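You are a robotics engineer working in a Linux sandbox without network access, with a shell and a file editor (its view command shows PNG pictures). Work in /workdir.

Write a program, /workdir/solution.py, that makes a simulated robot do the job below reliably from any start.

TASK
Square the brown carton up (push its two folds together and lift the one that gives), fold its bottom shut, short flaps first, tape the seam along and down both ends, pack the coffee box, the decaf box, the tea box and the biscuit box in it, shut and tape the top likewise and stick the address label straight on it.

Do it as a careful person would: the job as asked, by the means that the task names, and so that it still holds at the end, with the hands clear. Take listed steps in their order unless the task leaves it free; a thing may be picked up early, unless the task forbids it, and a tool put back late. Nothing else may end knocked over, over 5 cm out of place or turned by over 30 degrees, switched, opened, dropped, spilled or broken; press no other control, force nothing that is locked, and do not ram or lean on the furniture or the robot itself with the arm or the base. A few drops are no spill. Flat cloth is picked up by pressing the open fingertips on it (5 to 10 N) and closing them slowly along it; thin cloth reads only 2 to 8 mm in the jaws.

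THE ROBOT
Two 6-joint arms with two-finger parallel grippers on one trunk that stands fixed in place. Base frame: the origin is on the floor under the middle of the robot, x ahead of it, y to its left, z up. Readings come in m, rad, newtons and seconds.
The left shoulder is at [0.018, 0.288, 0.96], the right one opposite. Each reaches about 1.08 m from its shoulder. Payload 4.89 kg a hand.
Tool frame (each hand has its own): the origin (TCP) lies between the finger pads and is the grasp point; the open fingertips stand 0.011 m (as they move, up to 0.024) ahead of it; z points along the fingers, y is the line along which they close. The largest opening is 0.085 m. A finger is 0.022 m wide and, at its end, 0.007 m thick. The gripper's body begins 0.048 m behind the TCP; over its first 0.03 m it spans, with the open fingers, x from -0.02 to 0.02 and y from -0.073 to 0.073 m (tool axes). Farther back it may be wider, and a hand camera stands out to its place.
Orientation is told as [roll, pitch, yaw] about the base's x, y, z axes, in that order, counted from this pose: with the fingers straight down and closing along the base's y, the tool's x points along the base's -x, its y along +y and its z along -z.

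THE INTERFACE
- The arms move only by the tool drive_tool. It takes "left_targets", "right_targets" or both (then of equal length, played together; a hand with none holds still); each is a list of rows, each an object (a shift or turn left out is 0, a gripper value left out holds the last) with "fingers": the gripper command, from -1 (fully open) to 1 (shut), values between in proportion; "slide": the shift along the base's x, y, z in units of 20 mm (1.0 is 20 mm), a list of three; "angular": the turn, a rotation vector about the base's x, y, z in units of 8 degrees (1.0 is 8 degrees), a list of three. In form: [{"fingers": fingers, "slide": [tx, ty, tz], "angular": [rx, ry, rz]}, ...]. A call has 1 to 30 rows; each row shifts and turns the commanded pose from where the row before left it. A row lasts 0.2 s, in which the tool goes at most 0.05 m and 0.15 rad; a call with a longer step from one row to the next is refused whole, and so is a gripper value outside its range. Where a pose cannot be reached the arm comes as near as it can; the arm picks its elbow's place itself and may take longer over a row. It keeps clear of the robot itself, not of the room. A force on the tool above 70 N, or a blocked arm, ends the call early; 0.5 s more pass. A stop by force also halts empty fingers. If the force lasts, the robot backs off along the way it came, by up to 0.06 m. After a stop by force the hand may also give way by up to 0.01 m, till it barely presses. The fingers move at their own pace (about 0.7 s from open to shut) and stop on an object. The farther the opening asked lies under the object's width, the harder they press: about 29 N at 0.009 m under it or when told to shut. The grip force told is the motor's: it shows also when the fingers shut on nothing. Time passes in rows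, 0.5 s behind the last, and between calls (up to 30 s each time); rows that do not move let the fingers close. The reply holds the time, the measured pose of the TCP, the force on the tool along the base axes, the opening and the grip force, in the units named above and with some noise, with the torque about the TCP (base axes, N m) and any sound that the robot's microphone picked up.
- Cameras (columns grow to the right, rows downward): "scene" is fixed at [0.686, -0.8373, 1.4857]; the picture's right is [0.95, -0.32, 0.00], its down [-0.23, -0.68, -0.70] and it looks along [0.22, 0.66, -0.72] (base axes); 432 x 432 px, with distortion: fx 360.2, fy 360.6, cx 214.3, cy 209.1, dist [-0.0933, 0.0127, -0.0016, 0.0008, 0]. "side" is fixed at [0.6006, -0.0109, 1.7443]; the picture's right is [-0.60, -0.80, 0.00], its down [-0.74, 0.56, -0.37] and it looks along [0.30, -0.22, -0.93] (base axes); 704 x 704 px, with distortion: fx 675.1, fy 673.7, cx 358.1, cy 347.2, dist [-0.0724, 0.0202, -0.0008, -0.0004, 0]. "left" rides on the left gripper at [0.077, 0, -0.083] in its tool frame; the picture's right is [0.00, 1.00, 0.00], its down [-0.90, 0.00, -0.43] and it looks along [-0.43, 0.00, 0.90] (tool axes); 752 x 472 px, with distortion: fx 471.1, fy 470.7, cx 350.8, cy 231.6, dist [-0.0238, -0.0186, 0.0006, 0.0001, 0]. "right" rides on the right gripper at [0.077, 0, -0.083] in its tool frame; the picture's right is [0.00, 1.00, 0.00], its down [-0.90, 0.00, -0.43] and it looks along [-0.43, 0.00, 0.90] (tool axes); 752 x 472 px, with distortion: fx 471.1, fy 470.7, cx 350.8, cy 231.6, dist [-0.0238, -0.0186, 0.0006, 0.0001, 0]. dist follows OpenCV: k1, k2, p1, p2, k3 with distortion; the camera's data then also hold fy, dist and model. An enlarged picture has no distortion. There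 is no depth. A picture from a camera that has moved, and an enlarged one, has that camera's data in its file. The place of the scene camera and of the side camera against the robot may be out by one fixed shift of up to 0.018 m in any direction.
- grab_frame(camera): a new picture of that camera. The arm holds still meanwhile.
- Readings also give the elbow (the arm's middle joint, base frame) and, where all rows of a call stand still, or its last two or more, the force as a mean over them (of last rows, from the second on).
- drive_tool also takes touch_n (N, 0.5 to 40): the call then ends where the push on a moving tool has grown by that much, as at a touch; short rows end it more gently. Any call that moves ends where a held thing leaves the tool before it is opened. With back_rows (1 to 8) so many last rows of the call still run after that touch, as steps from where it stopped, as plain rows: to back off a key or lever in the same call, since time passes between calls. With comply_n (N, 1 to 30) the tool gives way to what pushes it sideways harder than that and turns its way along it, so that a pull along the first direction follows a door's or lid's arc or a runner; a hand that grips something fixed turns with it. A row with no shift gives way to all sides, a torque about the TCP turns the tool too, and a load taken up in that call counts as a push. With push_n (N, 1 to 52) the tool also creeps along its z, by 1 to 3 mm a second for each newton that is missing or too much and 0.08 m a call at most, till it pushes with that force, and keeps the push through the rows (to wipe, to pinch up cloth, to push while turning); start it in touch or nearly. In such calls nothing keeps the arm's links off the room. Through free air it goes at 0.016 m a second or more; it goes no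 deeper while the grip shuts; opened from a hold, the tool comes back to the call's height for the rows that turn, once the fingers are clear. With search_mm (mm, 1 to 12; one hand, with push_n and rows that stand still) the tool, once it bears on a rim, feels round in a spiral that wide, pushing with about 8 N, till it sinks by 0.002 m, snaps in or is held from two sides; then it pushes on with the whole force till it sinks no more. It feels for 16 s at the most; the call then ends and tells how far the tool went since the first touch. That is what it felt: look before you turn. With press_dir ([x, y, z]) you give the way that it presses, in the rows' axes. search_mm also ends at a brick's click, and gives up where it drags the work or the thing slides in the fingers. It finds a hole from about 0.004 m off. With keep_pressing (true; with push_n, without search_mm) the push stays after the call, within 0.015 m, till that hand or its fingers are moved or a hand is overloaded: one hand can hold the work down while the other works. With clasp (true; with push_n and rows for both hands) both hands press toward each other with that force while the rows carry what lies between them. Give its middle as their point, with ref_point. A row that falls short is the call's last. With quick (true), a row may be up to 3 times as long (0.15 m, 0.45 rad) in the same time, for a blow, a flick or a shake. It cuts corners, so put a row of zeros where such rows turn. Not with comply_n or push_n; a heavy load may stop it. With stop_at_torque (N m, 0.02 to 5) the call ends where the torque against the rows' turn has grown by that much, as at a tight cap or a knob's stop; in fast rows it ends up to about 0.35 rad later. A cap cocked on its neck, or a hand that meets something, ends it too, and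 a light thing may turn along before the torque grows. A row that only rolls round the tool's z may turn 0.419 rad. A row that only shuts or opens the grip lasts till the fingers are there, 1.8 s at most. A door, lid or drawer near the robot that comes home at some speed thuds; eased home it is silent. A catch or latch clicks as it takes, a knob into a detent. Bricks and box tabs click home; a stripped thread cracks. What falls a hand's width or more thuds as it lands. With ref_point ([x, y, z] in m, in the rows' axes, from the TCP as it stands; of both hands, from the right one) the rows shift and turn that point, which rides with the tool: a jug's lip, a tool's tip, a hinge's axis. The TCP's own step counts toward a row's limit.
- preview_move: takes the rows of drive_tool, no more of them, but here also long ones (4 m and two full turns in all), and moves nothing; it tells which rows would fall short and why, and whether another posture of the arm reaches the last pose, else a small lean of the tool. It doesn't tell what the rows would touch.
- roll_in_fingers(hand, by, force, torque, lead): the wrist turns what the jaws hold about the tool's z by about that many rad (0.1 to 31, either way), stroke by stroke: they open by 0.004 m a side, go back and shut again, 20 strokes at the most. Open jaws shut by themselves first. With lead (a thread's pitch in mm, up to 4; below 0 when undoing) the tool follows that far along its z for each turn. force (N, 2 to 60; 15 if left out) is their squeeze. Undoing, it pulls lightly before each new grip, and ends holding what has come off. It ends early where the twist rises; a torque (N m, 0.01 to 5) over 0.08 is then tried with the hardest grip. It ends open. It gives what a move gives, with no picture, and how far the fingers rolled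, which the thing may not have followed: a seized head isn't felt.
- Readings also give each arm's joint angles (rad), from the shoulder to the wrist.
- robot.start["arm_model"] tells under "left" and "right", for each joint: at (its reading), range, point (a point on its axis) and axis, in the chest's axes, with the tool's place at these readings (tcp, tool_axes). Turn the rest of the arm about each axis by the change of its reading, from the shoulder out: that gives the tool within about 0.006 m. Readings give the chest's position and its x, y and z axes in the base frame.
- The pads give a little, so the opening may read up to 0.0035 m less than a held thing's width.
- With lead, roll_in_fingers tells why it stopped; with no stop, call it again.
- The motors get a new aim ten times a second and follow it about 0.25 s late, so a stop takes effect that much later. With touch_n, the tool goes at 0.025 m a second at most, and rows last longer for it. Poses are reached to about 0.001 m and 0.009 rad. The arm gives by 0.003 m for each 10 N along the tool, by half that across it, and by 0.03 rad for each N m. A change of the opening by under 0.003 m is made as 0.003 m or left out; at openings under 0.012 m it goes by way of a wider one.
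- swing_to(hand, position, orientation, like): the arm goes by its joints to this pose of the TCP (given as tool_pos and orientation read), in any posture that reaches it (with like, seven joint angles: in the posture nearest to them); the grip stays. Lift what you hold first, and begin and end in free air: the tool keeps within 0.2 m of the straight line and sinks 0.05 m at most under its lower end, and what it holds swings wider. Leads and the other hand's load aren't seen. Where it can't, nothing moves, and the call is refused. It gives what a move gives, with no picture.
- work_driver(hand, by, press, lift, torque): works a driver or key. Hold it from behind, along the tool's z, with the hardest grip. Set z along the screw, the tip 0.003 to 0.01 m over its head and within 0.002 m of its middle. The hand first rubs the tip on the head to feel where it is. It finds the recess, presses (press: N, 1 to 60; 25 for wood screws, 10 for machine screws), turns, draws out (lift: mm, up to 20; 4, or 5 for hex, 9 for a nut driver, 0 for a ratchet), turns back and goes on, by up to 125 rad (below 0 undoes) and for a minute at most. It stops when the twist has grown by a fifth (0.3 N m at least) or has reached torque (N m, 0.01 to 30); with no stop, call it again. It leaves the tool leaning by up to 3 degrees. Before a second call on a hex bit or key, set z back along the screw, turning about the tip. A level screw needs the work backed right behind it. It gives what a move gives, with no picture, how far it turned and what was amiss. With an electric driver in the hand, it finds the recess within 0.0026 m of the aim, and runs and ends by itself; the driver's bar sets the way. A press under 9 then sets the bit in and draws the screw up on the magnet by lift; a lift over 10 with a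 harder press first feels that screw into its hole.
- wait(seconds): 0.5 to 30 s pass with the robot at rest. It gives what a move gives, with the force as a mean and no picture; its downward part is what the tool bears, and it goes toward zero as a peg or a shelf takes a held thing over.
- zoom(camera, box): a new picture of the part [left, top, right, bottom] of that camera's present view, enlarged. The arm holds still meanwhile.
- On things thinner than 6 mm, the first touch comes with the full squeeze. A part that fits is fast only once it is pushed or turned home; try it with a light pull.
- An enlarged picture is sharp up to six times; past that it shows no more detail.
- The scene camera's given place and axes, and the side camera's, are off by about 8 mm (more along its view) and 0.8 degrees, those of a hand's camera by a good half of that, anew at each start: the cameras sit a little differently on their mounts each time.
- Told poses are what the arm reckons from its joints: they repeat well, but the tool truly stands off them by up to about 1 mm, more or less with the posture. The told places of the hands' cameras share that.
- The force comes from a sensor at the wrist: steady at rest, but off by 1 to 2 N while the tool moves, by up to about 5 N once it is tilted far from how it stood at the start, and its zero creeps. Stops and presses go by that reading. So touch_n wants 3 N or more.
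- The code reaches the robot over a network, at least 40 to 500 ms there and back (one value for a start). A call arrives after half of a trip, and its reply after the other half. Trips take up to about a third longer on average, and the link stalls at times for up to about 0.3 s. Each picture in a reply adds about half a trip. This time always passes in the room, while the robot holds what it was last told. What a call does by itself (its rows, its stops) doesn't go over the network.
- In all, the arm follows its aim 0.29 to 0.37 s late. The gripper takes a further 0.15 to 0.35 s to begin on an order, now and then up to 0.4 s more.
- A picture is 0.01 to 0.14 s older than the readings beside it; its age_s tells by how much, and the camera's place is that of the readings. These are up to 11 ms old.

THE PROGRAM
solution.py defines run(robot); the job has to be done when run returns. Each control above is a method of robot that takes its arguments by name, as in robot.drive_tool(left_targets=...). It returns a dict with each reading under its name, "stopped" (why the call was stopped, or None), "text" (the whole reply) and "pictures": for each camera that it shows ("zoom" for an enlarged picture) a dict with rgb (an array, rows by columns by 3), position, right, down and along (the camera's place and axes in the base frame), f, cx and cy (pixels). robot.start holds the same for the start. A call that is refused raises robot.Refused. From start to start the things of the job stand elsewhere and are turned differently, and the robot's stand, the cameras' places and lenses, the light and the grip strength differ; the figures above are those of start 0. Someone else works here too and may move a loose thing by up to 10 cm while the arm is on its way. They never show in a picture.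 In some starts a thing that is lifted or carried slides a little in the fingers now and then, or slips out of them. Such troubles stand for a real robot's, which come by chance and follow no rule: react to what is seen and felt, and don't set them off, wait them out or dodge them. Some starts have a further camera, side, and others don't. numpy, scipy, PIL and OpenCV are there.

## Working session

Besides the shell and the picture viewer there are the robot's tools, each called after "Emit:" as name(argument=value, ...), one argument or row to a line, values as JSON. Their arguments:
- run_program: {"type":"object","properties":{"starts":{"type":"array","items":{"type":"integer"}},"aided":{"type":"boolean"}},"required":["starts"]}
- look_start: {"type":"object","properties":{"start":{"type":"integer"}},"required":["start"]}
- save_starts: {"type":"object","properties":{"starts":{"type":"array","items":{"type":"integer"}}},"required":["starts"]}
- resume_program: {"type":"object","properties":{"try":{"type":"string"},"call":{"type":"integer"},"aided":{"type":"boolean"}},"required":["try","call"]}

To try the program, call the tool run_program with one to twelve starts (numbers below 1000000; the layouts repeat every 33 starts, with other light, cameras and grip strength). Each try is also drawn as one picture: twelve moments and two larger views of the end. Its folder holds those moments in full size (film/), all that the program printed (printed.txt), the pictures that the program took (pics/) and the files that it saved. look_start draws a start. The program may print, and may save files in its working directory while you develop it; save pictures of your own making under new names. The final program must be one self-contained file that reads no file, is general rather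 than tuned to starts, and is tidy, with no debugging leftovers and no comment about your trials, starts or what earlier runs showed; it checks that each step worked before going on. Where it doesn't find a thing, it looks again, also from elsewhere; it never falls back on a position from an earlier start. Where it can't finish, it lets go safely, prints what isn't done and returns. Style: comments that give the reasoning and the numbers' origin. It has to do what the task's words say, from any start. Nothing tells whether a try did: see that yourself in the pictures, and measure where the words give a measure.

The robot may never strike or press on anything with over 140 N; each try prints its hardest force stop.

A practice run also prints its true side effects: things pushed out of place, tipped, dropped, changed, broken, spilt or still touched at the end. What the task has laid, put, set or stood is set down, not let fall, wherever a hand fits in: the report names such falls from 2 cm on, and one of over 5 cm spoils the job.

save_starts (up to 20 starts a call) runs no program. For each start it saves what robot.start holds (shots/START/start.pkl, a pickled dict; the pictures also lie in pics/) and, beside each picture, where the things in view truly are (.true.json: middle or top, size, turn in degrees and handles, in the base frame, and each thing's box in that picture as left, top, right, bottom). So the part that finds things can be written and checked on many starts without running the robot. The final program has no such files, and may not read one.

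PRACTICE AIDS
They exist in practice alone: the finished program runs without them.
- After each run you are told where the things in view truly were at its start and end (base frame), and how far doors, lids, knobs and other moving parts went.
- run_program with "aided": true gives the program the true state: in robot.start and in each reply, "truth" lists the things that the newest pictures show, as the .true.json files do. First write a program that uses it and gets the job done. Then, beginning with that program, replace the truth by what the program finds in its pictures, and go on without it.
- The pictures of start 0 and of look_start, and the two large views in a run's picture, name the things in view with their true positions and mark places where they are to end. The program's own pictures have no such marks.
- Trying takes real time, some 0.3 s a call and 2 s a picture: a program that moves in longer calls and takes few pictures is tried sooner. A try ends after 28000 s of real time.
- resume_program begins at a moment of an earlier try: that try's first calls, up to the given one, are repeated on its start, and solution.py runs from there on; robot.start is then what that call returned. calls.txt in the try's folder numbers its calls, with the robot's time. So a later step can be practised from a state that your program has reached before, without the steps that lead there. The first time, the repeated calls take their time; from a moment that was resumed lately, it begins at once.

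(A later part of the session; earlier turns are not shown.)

```bash
cd /workdir && wc -l src/* dev/*.py && cat src/a_geometry.py src/b_arms.py
```

```text
   169 src/a_geometry.py
   285 src/b_arms.py
   302 src/c_eyes.py
   719 src/d_job.py
    15 dev/build.py
    56 dev/common.py
    59 dev/fake.py
    94 dev/hook.py
    26 dev/lay2.py
    22 dev/layouts.py
    23 dev/mock.py
    30 dev/mont.py
    20 dev/s_tape.py
    21 dev/s_tape2.py
    27 dev/vis.py
    27 dev/x_long.py
   166 dev/x_roll.py
    26 dev/x_sq.py
   226 dev/x_tape.py
   190 dev/xlib.py
  2503 total
"""Square a flat carton, tape its bottom, pack four boxes, tape its top and label it.

Lengths are in metres, angles in degrees unless a name says otherwise, forces in newtons.
Everything is found with the two hand cameras and by touch. The carton is worked at the
bench's near edge, where both arms reach it. In the carton's own axes x points away from
the robot across the seam, y to the left along the seam and z up from the bench.
"""
import itertools
import math
import re
from collections import namedtuple

import cv2
import numpy as np
from scipy.optimize import least_squares
from scipy.spatial.transform import Rotation

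X, Y, Z = np.eye(3)
LEFT, RIGHT = "left", "right"
HANDS = (LEFT, RIGHT)
SIDE = {LEFT: 1, RIGHT: -1}
OTHER = {LEFT: RIGHT, RIGHT: LEFT}

# The carton, as measured on it. Its creases turn about the card's inner face.
CARD = 0.0035
HALF_LONG, HALF_WIDE = 0.11, 0.075      # half the inner length and width
LONG_HINGE, SHORT_HINGE = 0.051, 0.047  # flap creases, from the middle of the walls
FLAP = 0.075
HALF_TUBE = LONG_HINGE + FLAP           # middle of the walls to the edge of an open flap
HALF_SHUT = LONG_HINGE + CARD           # middle of the walls to the outside of a shut end
HALF_FLAT = HALF_LONG + HALF_WIDE       # middle of the flat carton to either fold

# The goods (length, width, height), in the order in which the task names them.
BOXES = {"coffee": (0.090, 0.056, 0.042), "decaf": (0.090, 0.056, 0.042),
         "tea": (0.075, 0.052, 0.040), "biscuit": (0.085, 0.048, 0.038)}

# The tape gun, lying on its side: x from the handle's middle to the nose, z up.
GUN_GRIP = np.array([0.0355, 0.0, 0.0325])  # close to the roll, so that it hangs level
GUN_HUB = np.array([0.1205, 0.0264, 0.029])
GUN_ROLLER = np.array([0.228, -0.034, 0.029])
ROLLER_RADIUS = 0.012
HANDLE_WIDTH = 0.022

# The label lies on the feeder and overhangs its front.
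LABEL_LONG, LABEL_WIDE, LABEL_HEIGHT = 0.160, 0.062, 0.075


class Trouble(Exception):
    """A step went wrong in a way that the step itself cannot mend."""


class Dropped(Trouble):
    """What a hand carried has left its fingers."""


def vec(*values):
    return np.array(values, float)


def unit(v):
    return np.asarray(v, float) / np.linalg.norm(v)


def sin(degrees):
    return np.sin(np.radians(degrees))


def cos(degrees):
    return np.cos(np.radians(degrees))


def rot(axis, degrees):
    return Rotation.from_rotvec(unit(axis) * math.radians(degrees)).as_matrix()


def rotvec(matrix):
    return Rotation.from_matrix(matrix).as_rotvec()


def wrap(degrees, period=360):
    return (degrees + period / 2) % period - period / 2


def span(first, last, step):
    """Evenly spaced values from first to last, no farther apart than step."""
    return np.linspace(first, last, int(abs(last - first) / step) + 2)


# A hand's TCP, its axes (columns) and its opening; an opening of None holds the last one.
Pose = namedtuple("Pose", "p R w", defaults=[None])
DOWN = np.diag([-1.0, 1.0, -1.0])  # fingers down, closing along y, camera toward the robot
OPEN = 0.085
HALF_FINGER = 0.011


def tip_length(opening):
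    """How far the fingertips stand ahead of the TCP; they advance as they close."""
    return float(np.interp(opening, [0.02, 0.04, 0.06, OPEN], [0.0241, 0.0224, 0.019, 0.011]))


def tip_at(point, axes, opening, across=0.0):
    """The pose that puts the fingers' end (shifted along the tool's x) on a point."""
    return Pose(point - axes @ vec(across, 0, tip_length(opening)), axes, opening)


def moved(pose, shift):
    return pose._replace(p=pose.p + shift)


def lean(toward, tilt, spin=0.0):
    """Axes of a hand spun about the vertical, its wrist then tilted toward a heading."""
    return rot(rot(Z, toward) @ Y, tilt) @ rot(Z, spin) @ DOWN


class Place:
    """A point on the bench and a heading: the axes of a thing that stands there."""

    def __init__(self, origin, yaw):
        self.origin, self.yaw = np.asarray(origin, float), float(yaw)
        self.axes = rot(Z, yaw)

    def at(self, x=0.0, y=0.0, z=0.0):
        return self.origin + self.axes @ vec(x, y, z)

    def points(self, local):
        return self.origin + np.asarray(local) @ self.axes.T

    def local(self, points):
        return (np.asarray(points) - self.origin) @ self.axes

    def pose(self, local):
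        return Pose(self.points(local.p), self.axes @ local.R, local.w)

    def shifted(self, x=0.0, y=0.0, turn=0.0):
        return Place(self.at(x, y), self.yaw + turn)

    def toward(self, other, share, turn_share=None):
        turn = wrap(other.yaw - self.yaw) * (share if turn_share is None else turn_share)
        return Place(self.origin + (other.origin - self.origin) * share, self.yaw + turn)

    def near(self, other, distance, angle, period=360):
        return (np.linalg.norm(self.origin - other.origin) < distance
                and abs(wrap(self.yaw - other.yaw, period)) < angle)


class Block:
    """A box-shaped obstacle, given by two opposite corners in the axes of a place."""

    def __init__(self, place, low, high):
        self.place, self.low, self.high = place, np.asarray(low, float), np.asarray(high, float)

    def gap(self, balls):
        """The least distance to any of the balls (rows of x, y, z, radius)."""
        p = self.place.local(balls[:, :3])
        outside = np.maximum(self.low - p, p - self.high)
        distance = np.linalg.norm(np.maximum(outside, 0), axis=1) + np.minimum(outside.max(1), 0)
        return float((distance - balls[:, 3]).min())

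    def foot(self):
        """Small balls all over its foot, to measure gaps on the bench."""
        grid = itertools.product(span(self.low[0], self.high[0], 0.02), span(self.low[1], self.high[1], 0.02), [0.01])
        points = self.place.points(list(grid))
        return np.c_[points, np.full(len(points), 0.001)]


def centred_block(place, length, width, height):
    return Block(place, (-length / 2, -width / 2, 0), (length / 2, width / 2, height))


# ---------------------------------------------------------------- the arms

# Link lengths, first-joint positions and joint ranges (rad) from the robot's arm model.
UPPER_ARM, FOREARM, WRIST_OFFSET, WRIST, TOOL = 0.4254, 0.392, 0.134, 0.1, 0.242
SHOULDER = {hand: vec(0.06, 0.42 * SIDE[hand], 0.96) for hand in HANDS}
JOINT_LOW = vec(-2.95, -1.64, 0.05, -1.13, 0.15, -2.95)  # the wrist stays off its singularity
JOINT_HIGH = vec(2.95, 1.94, 2.84, 4.74, 2.95, 2.95)
GIVE = 0.0004  # metres that a pressing hand and the carton give for each newton

Posture = namedtuple("Posture", "q slack elbow bend wrist normal")


def posture(hand, pose):
    """Joint angles (rad), spare reach and link positions of the elbow-up arm at a pose."""
    s = -SIDE[hand]
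    z = pose.R[:, 2]
    wrist = pose.p - TOOL * z - SHOULDER[hand]
    heading = (math.atan2(wrist[1], wrist[0])
               - s * math.asin(min(1.0, WRIST_OFFSET / math.hypot(wrist[0], wrist[1]))))
    out = vec(math.cos(heading), math.sin(heading), 0)
    normal = s * np.cross(Z, out)
    q5 = math.acos(np.clip(z @ normal, -1, 1))
    pitch = math.atan2(-z @ out, -z[2])
    link = math.cos(pitch) * out - math.sin(pitch) * Z
    bend = wrist - WRIST * link
    reach = math.hypot(bend @ out, bend[2])
    q3 = math.acos(np.clip((reach ** 2 - UPPER_ARM ** 2 - FOREARM ** 2) / (2 * UPPER_ARM * FOREARM), -1, 1))
    q2 = math.atan2(bend @ out, bend[2]) - math.atan2(FOREARM * math.sin(q3), UPPER_ARM + FOREARM * math.cos(q3))
    q4 = (q2 + q3 - pitch + 1.337) % (2 * math.pi) - 1.337
    q6 = s * math.atan2(-pose.R[:, 0] @ np.cross(z, link), -pose.R[:, 0] @ link)
    elbow = UPPER_ARM * (math.sin(q2) * out + math.cos(q2) * Z)
    return Posture(vec(s * heading, q2, q3, q4, q5, q6), UPPER_ARM + FOREARM - reach,
                   elbow + SHOULDER[hand], bend + SHOULDER[hand], wrist + SHOULDER[hand], normal)


def pose_from_joints(hand, q, opening=None):
    s = -SIDE[hand]
    out = vec(math.cos(s * q[0]), math.sin(s * q[0]), 0)
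    normal = s * np.cross(Z, out)
    pitch = q[1] + q[2] - q[3]
    link = math.cos(pitch) * out - math.sin(pitch) * Z
    wrist = (SHOULDER[hand] + WRIST * link + WRIST_OFFSET * normal
             + UPPER_ARM * (math.sin(q[1]) * out + math.cos(q[1]) * Z)
             + FOREARM * (math.sin(q[1] + q[2]) * out + math.cos(q[1] + q[2]) * Z))
    z = normal * math.cos(q[4]) - (math.sin(pitch) * out + math.cos(pitch) * Z) * math.sin(q[4])
    x = -math.cos(q[5]) * link - math.sin(s * q[5]) * np.cross(z, link)
    return Pose(wrist + TOOL * z, np.c_[x, np.cross(z, x), z], opening)


def in_reach(hand, pose, spare=0.012):
    arm = posture(hand, pose)
    return arm.slack > spare and bool(np.all(arm.q > JOINT_LOW) and np.all(arm.q < JOINT_HIGH))


def leaning_to_reach(hand, points, axes, opening, most=45):
    """The axes, tilted toward the shoulder no more than it takes to reach all the points."""
    back = SHOULDER[hand] - np.mean(points, axis=0)
    for tilt in range(0, most + 1, 3):
        tilted = rot(np.cross(Z, back), tilt) @ axes
        if all(in_reach(hand, tip_at(point, tilted, opening)) for point in points):
            return tilted
    raise Trouble(f"the {hand} arm does not reach {np.round(points[0], 2)}")


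def rod(start, end, radius):
    """A row of balls that stands for a rounded rod."""
    count = int(np.linalg.norm(np.subtract(end, start)) / (0.8 * radius)) + 2
    return np.c_[np.linspace(start, end, count), np.full(count, radius)]


def placed(balls, origin, axes):
    return np.c_[balls[:, :3] @ axes.T + origin, balls[:, 3]]


def hand_balls(opening):
    """The gripper with its camera, in the tool's axes."""
    tip = tip_length(opening)
    parts = [rod((0, 0, -0.23), (0, 0, -0.1), 0.04), rod((0, -0.02, -0.07), (0, 0.02, -0.07), 0.022),
             [(0.08, 0, -0.102, 0.026)], rod((-0.042, 0, -0.11), (-0.042, 0, -0.095), 0.017)]
    knuckle = np.interp(opening, [0, OPEN], [0.043, 0.056])
    for s in (1, -1):
        parts += [rod((0, s * knuckle, -0.08), (0, s * knuckle, -0.055), 0.02),
                  rod((0, s * knuckle, -0.05), (0, s * (opening / 2 + 0.014), tip - 0.047), 0.017),
                  rod((0, s * (opening / 2 + 0.004), tip - 0.04), (0, s * (opening / 2 + 0.003), tip - 0.009), 0.009)]
    return np.vstack(parts)


def arm_balls(hand, pose, load=None):
    """The whole arm at a pose, with what it carries (balls in the tool's axes)."""
    arm = posture(hand, pose)
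    inward, link = arm.normal, (arm.wrist - arm.bend) / WRIST
    forearm_end = arm.bend - 0.127 * inward
    gripper = hand_balls(pose.w) if load is None else np.vstack([hand_balls(pose.w), load])
    return np.vstack([rod(SHOULDER[hand] + 0.138 * inward, arm.elbow + 0.138 * inward, 0.056),
                      rod(arm.elbow, arm.elbow + 0.15 * inward, 0.06), rod(arm.elbow, forearm_end, 0.044),
                      [(*forearm_end, 0.066)], rod(forearm_end, arm.bend, 0.044),
                      rod(arm.bend - 0.025 * link, arm.wrist + 0.015 * link, 0.046),
                      placed(gripper, pose.p, pose.R)])


def ball_gap(first, second):
    distance = np.linalg.norm(first[:, None, :3] - second[None, :, :3], axis=2)
    return float((distance - first[:, 3:] - second[:, 3]).min())


class Arms:
    """Drives both hands through absolute poses and keeps track of what the robot was told."""

    def __init__(self, robot):
        self.robot, self.reply = robot, robot.start
        self.aim = {hand: self.pose(hand)._replace(w=OPEN) for hand in HANDS}
        self.load = dict.fromkeys(HANDS)  # balls of what each hand carries
        self.pressing = {}                # hands that are to keep bearing on the work
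        self.heard = ""

    def pose(self, hand):
        turn = Rotation.from_euler("xyz", self.reply[f"{hand}_orientation"]).as_matrix()
        return Pose(np.array(self.reply[f"{hand}_tool_pos"]), turn @ DOWN, self.opening(hand))

    def force(self, hand):
        return np.array(self.reply[f"{hand}_wrist_force"])

    def opening(self, hand):
        return self.reply[f"{hand}_gripper_width"]

    def follow(self, paths, step=0.04, turn=7.0, touch=None, settle=False):
        """Drive hands through lists of poses together. Tells whether a touch ended it.

        step and turn are the most that one row (0.2 s) may go, so they set the speed.
        With settle, rows of rest are added, over which the robot averages the force.
        """
        for hand in paths:
            self.pressing.pop(hand, None)
        count = max(map(len, paths.values()))
        paths = {hand: list(path) + [path[-1]] * (count - len(path)) for hand, path in paths.items()}
        rows = self._split(paths, step, turn)
        rows += rows[-1:] * (3 if settle else 0)
        interruptions = 0
        while rows:
            batch, rows = rows[:30], rows[30:]
            stop = self._send(batch, touch)
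            if stop is None:
                continue
            if "force on the tool changed" in stop:
                self._press_again()
                return True
            # Two parted fingers that leave a surface are reported as having lost something, and a
            # row that passes near the other arm can fall short; both only need carrying on.
            interruptions += 1
            if not ("held thing" in stop or "out of reach" in stop) or interruptions > 5:
                raise Trouble(stop)
            self._press_again()
            rest = batch[int(re.search(r"row (\d+)", stop).group(1)) - 1:] + rows or batch[-1:]
            rows = self._split({hand: [row[hand] for row in rest] for hand in paths}, step, turn)
        return False

    def go(self, hand, pose, **how):
        return self.follow({hand: [pose]}, **how)

    def shift(self, hand, by, **how):
        return self.go(hand, moved(self.aim[hand], by), **how)

    def grip(self, hand, opening):
        self.go(hand, self.aim[hand]._replace(w=opening))
        return self.opening(hand)

    def feel(self, hand, expected, way, within=0.012, force=4.0):
        """Feel along a way for a surface expected at a pose. Gives how much farther it lay, or None."""
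        if not self.follow({hand: [moved(expected, -way * within), moved(expected, way * (within + 0.004))]},
                           step=0.004, touch=force):
            return None
        return float((self.aim[hand].p - expected.p) @ way)

    def bear(self, hand, pose, way, force, zero, give=GIVE, tries=5):
        """Go to a pose, then along a way until the hand presses with a force, and keep pressing.

        zero is the force reading in free air. Gives how far the pose had to be corrected.
        """
        extra = 0.0
        for attempt in range(tries):
            self.go(hand, moved(pose, way * extra), step=0.006, settle=True)
            missing = force - (zero - self.force(hand)) @ way
            if abs(missing) < max(0.8, 0.15 * force) or attempt == tries - 1:
                break
            extra += np.clip(missing * give, -0.006, 0.006)
        self.pressing[hand] = self.aim[hand]
        return extra

    def _press_again(self):
        """A stop makes both arms yield, so a hand that was pressing has to lean in again."""
        if self.pressing:
            self._send([dict(self.pressing)], None)

    def _split(self, paths, step, turn):
        rows, last = [], {hand: self.aim[hand] for hand in paths}
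        for goal in zip(*paths.values()):
            goal = {hand: pose if pose.w is not None else pose._replace(w=last[hand].w)
                    for hand, pose in zip(paths, goal)}
            shifts = {hand: goal[hand].p - last[hand].p for hand in paths}
            turns = {hand: rotvec(goal[hand].R @ last[hand].R.T) for hand in paths}
            count = max(1, *(math.ceil(max(np.linalg.norm(shifts[hand]) / step,
                                           np.linalg.norm(turns[hand]) / math.radians(turn))) for hand in paths))
            for share in np.arange(1, count + 1) / count:
                rows.append({hand: Pose(last[hand].p + shifts[hand] * share,
                                        Rotation.from_rotvec(turns[hand] * share).as_matrix() @ last[hand].R,
                                        goal[hand].w) for hand in paths})
            last = goal
        return rows

    def _send(self, batch, touch):
        """One call of the robot. Gives the reason why it ended early, or None."""
        call = {} if touch is None else {"touch_n": touch}
        for hand in batch[0]:
            targets = call[f"{hand}_targets"] = []
            for row in batch:
                last, pose = self.aim[hand], row[hand]
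                targets.append({"slide": ((pose.p - last.p) / 0.02).tolist(),
                                "angular": (np.degrees(rotvec(pose.R @ last.R.T)) / 8).tolist()})
                if pose.w != last.w:
                    targets[-1]["fingers"] = 1 - 2 * pose.w / OPEN
                self.aim[hand] = pose
        self.reply = self.robot.drive_tool(**call)
        lines = self.reply["text"].splitlines()
        self.heard += " ".join(line for line in lines if line.startswith("heard"))
        stop = next((line for line in lines if line.startswith("stopped") or "out of reach" in line), None)
        if stop:  # the robot now takes the measured poses for the commanded ones
            for hand in HANDS if self.reply["stopped"] else batch[0]:
                self.aim[hand] = self.pose(hand)._replace(w=self.aim[hand].w)
        for hand in HANDS:
            if self.load[hand] is not None and stop and "held thing" in stop and f"({hand}" in stop:
                self.load[hand] = None
                raise Dropped(f"the {hand} hand lost what it held")
        return stop

    def apart(self, hand, pose):
        """The gap that the other arm leaves to a hand at a pose."""
        return ball_gap(arm_balls(hand, pose._replace(w=self.aim[hand].w if pose.w is None else pose.w), self.load[hand]),
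                        arm_balls(OTHER[hand], self.aim[OTHER[hand]], self.load[OTHER[hand]]))

    def route(self, hand, goal, obstacles, margin=0.012):
        """Poses that lead to the goal clear of the obstacles and the other arm, or None.

        The joints move evenly from pose to pose, which keeps them within their ranges. Where
        the direct way is blocked, both ends are lifted, and then also drawn toward the shoulder.
        """
        start = self.aim[hand]
        goal = goal if goal.w is not None else goal._replace(w=start.w)
        other = arm_balls(OTHER[hand], self.aim[OTHER[hand]], self.load[OTHER[hand]])
        widest = max(start.w, goal.w) if self.load[hand] is None else self.opening(hand)

        def gaps(pose):
            balls = arm_balls(hand, pose._replace(w=widest), self.load[hand])
            return vec(ball_gap(balls, other) - 0.02, *(block.gap(balls) for block in obstacles))

        def between(first, second):
            q0, q1 = posture(hand, first).q, posture(hand, second).q
            count = int(max(np.abs(q1 - q0).max() / 0.08, np.linalg.norm(second.p - first.p) / 0.03)) + 1
            return [pose_from_joints(hand, q, goal.w) for q in np.linspace(q0, q1, count + 1)[1:]]

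        def raised(pose, height, drawn):
            point = pose.p + drawn * unit((SHOULDER[hand] - pose.p) * (1, 1, 0))
            point[2] = max(point[2], height)
            axes = leaning_to_reach(hand, [point + pose.R[:, 2] * tip_length(goal.w)], pose.R, goal.w)
            return Pose(point, axes, goal.w)

        if not in_reach(hand, goal, 0.004):
            return None
        # An end that already lies closer than the margin may keep that distance.
        needed = np.minimum(margin, np.minimum(gaps(start), gaps(goal)) - 0.003)
        low = min(start.p[2], goal.p[2])
        for drawn, lift in itertools.product(((0, 0), (0.12, 0), (0, 0.12), (0.12, 0.12), (0.25, 0.25)),
                                             (0, 0.05, 0.1, 0.16, 0.22, 0.3, 0.38)):
            try:
                stops = [start, raised(start, low + lift, 0), raised(start, low + lift, drawn[0]),
                         raised(goal, low + lift, drawn[1]), raised(goal, low + lift, 0), goal]
            except Trouble:
                continue
            path = [pose for first, second in zip(stops, stops[1:])
                    if np.linalg.norm(first.p - second.p) > 1e-6 or not np.allclose(first.R, second.R)
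                    for pose in between(first, second)]
            if all(np.all(gaps(pose) >= needed) for pose in path):
                return path[:-1] + [goal]
        return None
```

```bash
cd /workdir && cat src/c_eyes.py
```

```text
# ---------------------------------------------------------------- seeing

BENCH_GUESS = 0.74  # an ordinary bench's height, until it has been felt
CAMERA = vec(0.077, 0, -0.083)  # on the hand, in the tool's axes
CAMERA_AXES = np.c_[(0, 1, 0), (-0.9021, 0, -0.4315), (-0.4315, 0, 0.9021)]  # right, down, along

# Hue (middle, half range) and the chroma from which it counts, both against the bench's grey.
COLOURS = {"coffee": (-30, 19, 0.2), "decaf": (85, 32, 0.14), "tea": (36, 14, 0.3), "biscuit": (200, 35, 0.16),
           "carton": (10, 11, 0.38), "gun": (-32, 19, 0.55)}


def camera_pose(eye, target, spin=0.0):
    """The pose of an open hand whose camera stands at eye and looks at target."""
    along = unit(target - eye)
    right = rot(Z, spin) @ Y
    right = unit(right - along * (right @ along))
    axes = Rotation.from_matrix(np.c_[right, np.cross(along, right), along] @ CAMERA_AXES.T).as_matrix()
    return Pose(eye - axes @ CAMERA, axes, OPEN)


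def ramp(value, low, high):
    return np.clip((value - low) / (high - low), 0, 1)


def corners(xs, ys, zs):
    return np.array(list(itertools.product(xs, ys, zs)), float)


class Shape(namedtuple("Shape", "kind shear short near far", defaults=[90.0, 0.0, 0.0, 0.0])):
    """How the carton lies and is folded.

    kind: "flat", "tube" (lying open), "inverted" (standing on its top flaps), "lying" (with the
    bottom shut and facing away) or "upright". shear is the angle between its walls; short, near
    and far tell how far the upper flaps of a standing carton are folded in.
    """

    @property
    def middle(self):
        """The height of the middle of the walls."""
        return {"flat": 0.0055, "inverted": HALF_TUBE, "upright": HALF_SHUT}.get(self.kind, HALF_WIDE * sin(self.shear) + CARD)

    def parts(self):
        """The corners of its convex parts, in its own axes."""
        if self.kind == "flat":
            return [corners((-HALF_TUBE, HALF_TUBE), (-HALF_FLAT, HALF_FLAT), (0.001, 0.01))]
        wide, long, skew = HALF_WIDE * sin(self.shear) + CARD, HALF_LONG + CARD, HALF_WIDE * cos(self.shear)
        if self.kind in ("tube", "lying"):
            back = HALF_TUBE if self.kind == "tube" else HALF_SHUT
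            return [np.vstack([corners((-HALF_TUBE, back), (-long - s * skew, long - s * skew), [wide + s * wide]) for s in (-1, 1)])]
        ends = {s: (-long - s * skew, long - s * skew) for s in (-1, 1)}
        parts = [np.vstack([corners([s * wide], ends[s], (0, self.middle + LONG_HINGE)) for s in ends])]
        for s, angle in ((-1, self.near), (1, self.far)):
            parts.append(np.vstack([corners([s * (HALF_WIDE * sin(self.shear) + CARD * cos(angle) - r * sin(angle))],
                                            np.add(ends[s], (CARD, -CARD)),
                                            [self.middle + LONG_HINGE + CARD * sin(angle) + r * cos(angle)]) for r in (0, FLAP)]))
        for end in (0, 1):
            inward = 1 - 2 * end
            parts.append(np.array([(s * (wide - 2 * CARD), ends[s][end] + inward * r * sin(self.short),
                                    self.middle + SHORT_HINGE + r * cos(self.short)) for s in ends for r in (0, FLAP)]))
        return parts

    def block(self, place):
        points = np.vstack(self.parts())
        return Block(place, points.min(0) * (1, 1, 0), points.max(0))


def thing_parts(name):
    """The convex parts of a thing that show its colour."""
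    if name == "flat":
        return Shape("flat").parts()
    if name == "label":
        return [corners((-LABEL_LONG / 2, LABEL_LONG / 2), (-LABEL_WIDE / 2, LABEL_WIDE / 2), [LABEL_HEIGHT])]
    if name == "gun":  # the handle, and the hub of the roll
        hub = [GUN_HUB + (0.036 * cos(a), 0.036 * sin(a), 0.027) for a in range(0, 360, 20)]
        return [corners((-0.065, 0.065), (-HANDLE_WIDTH / 2, HANDLE_WIDTH / 2), (0.016, 0.04)), np.array(hub)]
    length, width, height = BOXES[name]
    return [corners((-length / 2, length / 2), (-width / 2, width / 2), (0, height))]


def climb(score, start, steps, halvings=5):
    """The best values near start, found by trying a step each way, with ever smaller steps."""
    best, steps = np.array(start, float), np.array(steps, float)
    top = score(best)
    for _ in range(halvings + 1):
        for _ in range(25):
            before = best
            for step in np.diag(steps):
                for trial in (best + step, best - step):
                    value = score(trial)
                    if value > top:
                        best, top = trial, value
                        break
            if best is before:
                break
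        steps /= 2
    return best, top


class Picture:
    """An undistorted picture of a hand camera, with its colours measured against the bench."""

    def __init__(self, hand, data, mount, pose, balls):
        """pose is that of the camera's hand, and balls stand for the other arm."""
        self.hand = hand
        self.lens = np.array([[data["f"], 0, data["cx"]], [0, data.get("fy", data["f"]), data["cy"]], [0, 0, 1]])
        self.rgb = cv2.undistort(data["rgb"], self.lens, np.asarray(data.get("dist", np.zeros(5)), float))
        self.told = np.asarray(data["position"], float), np.c_[data["right"], data["down"], data["along"]]
        self.remount(mount)
        inner, tip = pose.w / 2 - 0.003, tip_length(pose.w) + 0.003
        fingers = [corners((-x, x), (s * inner, s * outer), zs) @ pose.R.T + pose.p for s in (1, -1)
                   for x, outer, zs in ((0.014, inner + 0.015, (tip - 0.04, tip)), (0.022, 0.076, (-0.05, tip - 0.03)))]
        clear = 1 - self.outline(fingers)
        for *centre, radius in balls:
            x, y, depth = (centre - self.position) @ self.axes
            if depth > radius + 0.012:
                size = data["f"] * (radius + 0.007) * math.hypot(x, y, depth) / depth ** 2
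                cv2.circle(clear, tuple(map(int, self.project(centre))), int(size), 0, -1)
        self.clear = clear > 0
        red, green, blue = np.log(cv2.GaussianBlur(self.rgb.astype(np.float32), (0, 0), 0.9) + 8).transpose(2, 0, 1)
        shades = np.stack([red - blue, 2 * green - red - blue, (red + green + blue) / 3])
        grey = self.clear & (np.abs(shades[0] + 0.1) < 0.25) & (np.abs(shades[1]) < 0.2) & (shades[2] > 4.2)
        bench = np.median(shades[:, grey], axis=1) if grey.any() else vec(0, 0, 5)
        warm, green, self.light = shades - bench[:, None, None].astype(np.float32)
        self.hue, self.chroma = np.degrees(np.arctan2(green, warm)), np.hypot(warm, green)

    def remount(self, mount):
        """Correct the told place of the camera by a shift and a turn in its own axes."""
        position, axes = self.told
        self.position, self.axes = position + axes @ mount[:3], axes @ Rotation.from_rotvec(mount[3:]).as_matrix()

    def project(self, points):
        seen = (np.asarray(points) - self.position) @ self.axes @ self.lens.T
        return seen[..., :2] / np.maximum(seen[..., 2:], 0.02)

    def rays(self, pixels):
        rays = np.c_[pixels, np.ones(len(pixels))] @ np.linalg.inv(self.lens).T @ self.axes.T
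        return rays / np.linalg.norm(rays, axis=1, keepdims=True)

    def sample(self, image, grid):
        """The image's values at a grid of points; 0 where the picture does not show them."""
        return cv2.remap(image, self.project(grid).astype(np.float32), None, cv2.INTER_LINEAR)

    def outline(self, parts):
        mask = np.zeros(self.rgb.shape[:2], np.uint8)
        for part in parts:
            cv2.fillConvexPoly(mask, cv2.convexHull(np.round(self.project(part) * 16).astype(np.int32)), 1, shift=4)
        return mask

    def white(self):
        top = max(0.25, np.percentile(self.light[self.clear], 99.7))
        return ramp(self.light, 0.4 * top, 0.7 * top) * ramp(self.chroma, 0.5, 0.35)

    def evidence(self, name, white=0.8):
        """For each pixel, from -1 to 1, how much it looks like the thing; 0 where it is hidden."""
        if name == "bench":
            like = ramp(self.chroma, 0.35, 0.22) * ramp(self.light, -0.75, -0.5)
        elif name == "label":
            like = cv2.morphologyEx(self.white(), cv2.MORPH_CLOSE, np.ones((5, 5)))
        else:
            hue, spread, chroma = COLOURS["carton" if name == "flat" else name]
            like = ramp(self.chroma, 0.6 * chroma, 1.4 * chroma) * ramp(np.abs(wrap(self.hue - hue)), spread + 3, spread - 3)
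            if name in BOXES:  # each has a white band, and its top can glare
                like = np.maximum(like, white * self.white())
            else:  # the floor is a much darker brown than card in the shade
                like *= ramp(self.light, -1.3, -0.9)
        return ((2 * like - 1) * self.clear).astype(np.float32)


def level_grid(xs, ys, z):
    return np.stack([*np.meshgrid(xs, ys, indexing="ij"), np.full((len(xs), len(ys)), z)], axis=-1)


class Eyes:
    """Finds things by fitting their outlines to the colours in pictures of the hand cameras."""

    CELL = 0.004
    XS, YS = np.arange(0.3, 1.25, CELL), np.arange(-1.0, 0.75, CELL)  # all that the arms can reach

    def __init__(self, robot):
        self.robot, self.height = robot, BENCH_GUESS
        self.mounts = {hand: np.zeros(6) for hand in HANDS}

    def picture(self, hand, pose, balls):
        return Picture(hand, self.robot.grab_frame(camera=hand)["pictures"][hand], self.mounts[hand], pose, balls)

    def calibrate(self, pictures):
        """Find how the cameras really sit: rays to the same bit of print have to meet."""
        cell = 0.0008
        grid = level_grid(np.arange(0.5, 1.2, cell), np.arange(-0.5, 0.5, cell), self.height + 0.04)
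        sift, features = cv2.SIFT_create(contrastThreshold=0.02), []
        for picture in pictures:  # seen from straight above, the print looks alike in all of them
            seen = cv2.erode(picture.sample(picture.clear.astype(np.uint8), grid), np.ones((15, 15)))
            keys, looks = sift.detectAndCompute(picture.sample(cv2.cvtColor(picture.rgb, cv2.COLOR_RGB2GRAY), grid), seen)
            points = grid[0, 0] + np.array([(key.pt[1], key.pt[0], 0) for key in keys]).reshape(-1, 3) * cell
            features.append((picture, points, looks))
        pairs = []
        for (first, points, looks), (second, other_points, other_looks) in itertools.combinations(features, 2):
            if len(points) > 1 and len(other_points) > 1:
                matches = [(best.queryIdx, best.trainIdx) for best, rival in cv2.BFMatcher().knnMatch(looks, other_looks, 2)
                           if best.distance < 0.8 * rival.distance
                           and np.linalg.norm(points[best.queryIdx] - other_points[best.trainIdx]) < 0.08]
                if matches:
                    own, others = np.array(matches).T
                    pairs.append((first, first.project(points[own]), second, second.project(other_points[others])))

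        def misses(mounts):
            """By how many half millimetres the rays miss, and how far the mounts are off in usual errors."""
            self.mounts = dict(zip(HANDS, mounts.reshape(2, 6) * np.repeat((0.004, 0.007), 3)))
            for picture in pictures:
                picture.remount(self.mounts[picture.hand])
            gaps = []
            for first, pixels, second, other_pixels in pairs:
                across = np.cross(first.rays(pixels), second.rays(other_pixels))
                gaps.append(across @ (second.position - first.position) / np.linalg.norm(across, axis=1) / 0.0005)
            return np.concatenate([*gaps, mounts])

        mounts = np.zeros(12)
        for tolerance in (10, 3, 1):
            mounts = least_squares(misses, mounts, loss="cauchy", f_scale=tolerance).x
        return int(np.sum(np.abs(misses(mounts)[:-12]) < 2))

    def top_view(self, pictures, images, height):
        """The mean of some images over a level plane; 0 where none of them shows it."""
        grid = level_grid(self.XS, self.YS, self.height + height)
        views = sum(picture.sample(picture.clear.astype(np.float32), grid) for picture in pictures)
        return sum(picture.sample(image, grid) for picture, image in zip(pictures, images)) / np.maximum(views, 1)

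    def bench(self, pictures):
        """The bench as a block that stands on its near edge, or None."""
        view = self.top_view(pictures, [picture.evidence("bench") for picture in pictures], 0) > 0.3
        rows = view.mean(axis=1)
        edge = int(np.argmax(rows > 0.35 * rows.max()))
        columns = np.flatnonzero(view[edge + 2:edge + 60].mean(axis=0) > 0.4)
        if len(columns) < 100:
            return None
        return Block(Place((self.XS[edge], 0, self.height), 0), (0, self.YS[columns[0]], -0.04), (0.8, self.YS[columns[-1]], 0))

    def agreement(self, pictures, images, parts):
        """How well an outline is filled with its colour and how little spills over it, from -1 to 1."""
        inside, around = [], []
        for picture, image in zip(pictures, images):
            mask = picture.outline(parts)
            inside.append(image[(mask > 0) & picture.clear])
            around.append(image[(cv2.dilate(mask, np.ones((17, 17))) > cv2.dilate(mask, np.ones((5, 5)))) & picture.clear])
        inside, around = np.concatenate(inside), np.concatenate(around)
        return float(inside.mean() - around.mean()) / 2 if min(len(inside), len(around)) > 300 else -1.0

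    def fit(self, pictures, images, model, start, steps):
        """The values for which a model's outlines gather the most evidence, and their agreement."""
        def gathered(values):
            parts = model(values)
            masks = (picture.outline(parts) for picture in pictures)
            return sum(cv2.mean(image, mask)[0] * cv2.countNonZero(mask) for image, mask in zip(images, masks))

        values, total = climb(gathered, start, steps)
        return values, total, self.agreement(pictures, images, model(values))

    def place(self, values):
        return Place((values[0], values[1], self.height), values[2])

    def find(self, name, pictures, area):
        """Where a thing lies, with its middle over a block, or None if no picture shows it well."""
        parts = thing_parts(name)
        view = self.top_view(pictures, [picture.evidence(name, 0.6) for picture in pictures], parts[0][:, 2].max())
        reach = int(np.linalg.norm(np.vstack(parts)[:, :2], axis=1).max() / self.CELL) + 5
        cells = area.place.local(level_grid(self.XS, self.YS, 0))[..., :2]
        allowed = np.all((cells > area.low[:2]) & (cells < area.high[:2]), axis=-1)
        best = (-1.0,)
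        for yaw in range(0, 360, 5) if name == "gun" else range(-90, 90, 5):
            foot = np.zeros((2 * reach + 1, 2 * reach + 1), np.uint8)
            for part in parts:
                cells = (part @ rot(Z, yaw).T)[:, 1::-1] / self.CELL + reach
                cv2.fillConvexPoly(foot, cv2.convexHull(np.round(cells).astype(np.int32)), 1)
            ring = cv2.dilate(foot, np.ones((7, 7))) - foot
            match = allowed * cv2.filter2D(view, -1, foot / foot.sum() - 0.7 * ring / ring.sum(), borderType=cv2.BORDER_CONSTANT)
            row, column = np.unravel_index(match.argmax(), match.shape)
            best = max(best, (match[row, column], self.XS[row], self.YS[column], yaw))
        values, _, agreement = self.fit(pictures, [picture.evidence(name) for picture in pictures],
                                        lambda values: [self.place(values).points(part) for part in parts],
                                        best[1:], (0.006, 0.006, 4))
        self.last = best[0], agreement
        return self.place(values) if agreement > 0.55 else None

    def carton(self, pictures, guess, shapes):
        """The place and shape that fit best, starting from a guess and some shapes, or None."""
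        images, fits = [picture.evidence("carton") for picture in pictures], []
        for shape in shapes:
            free = {"tube": ("shear",), "inverted": ("shear", "near", "far"), "upright": ("near", "far")}.get(shape.kind, ())

            def folded(values):
                return shape._replace(**{key: float(np.clip(angle, -15, 135 if key == "shear" else 92))
                                         for key, angle in zip(free, values[3:])})

            values, total, agreement = self.fit(
                pictures, images, lambda values: [self.place(values).points(part) for part in folded(values).parts()],
                (*guess.origin[:2], guess.yaw, *(getattr(shape, key) for key in free)), (0.012, 0.012, 4, *[12] * len(free)))
            fits.append((total, agreement, self.place(values), folded(values)))
        _, agreement, place, shape = max(fits, key=lambda fit: fit[0])
        self.last = agreement
        return (place, shape) if agreement > 0.55 else None
```

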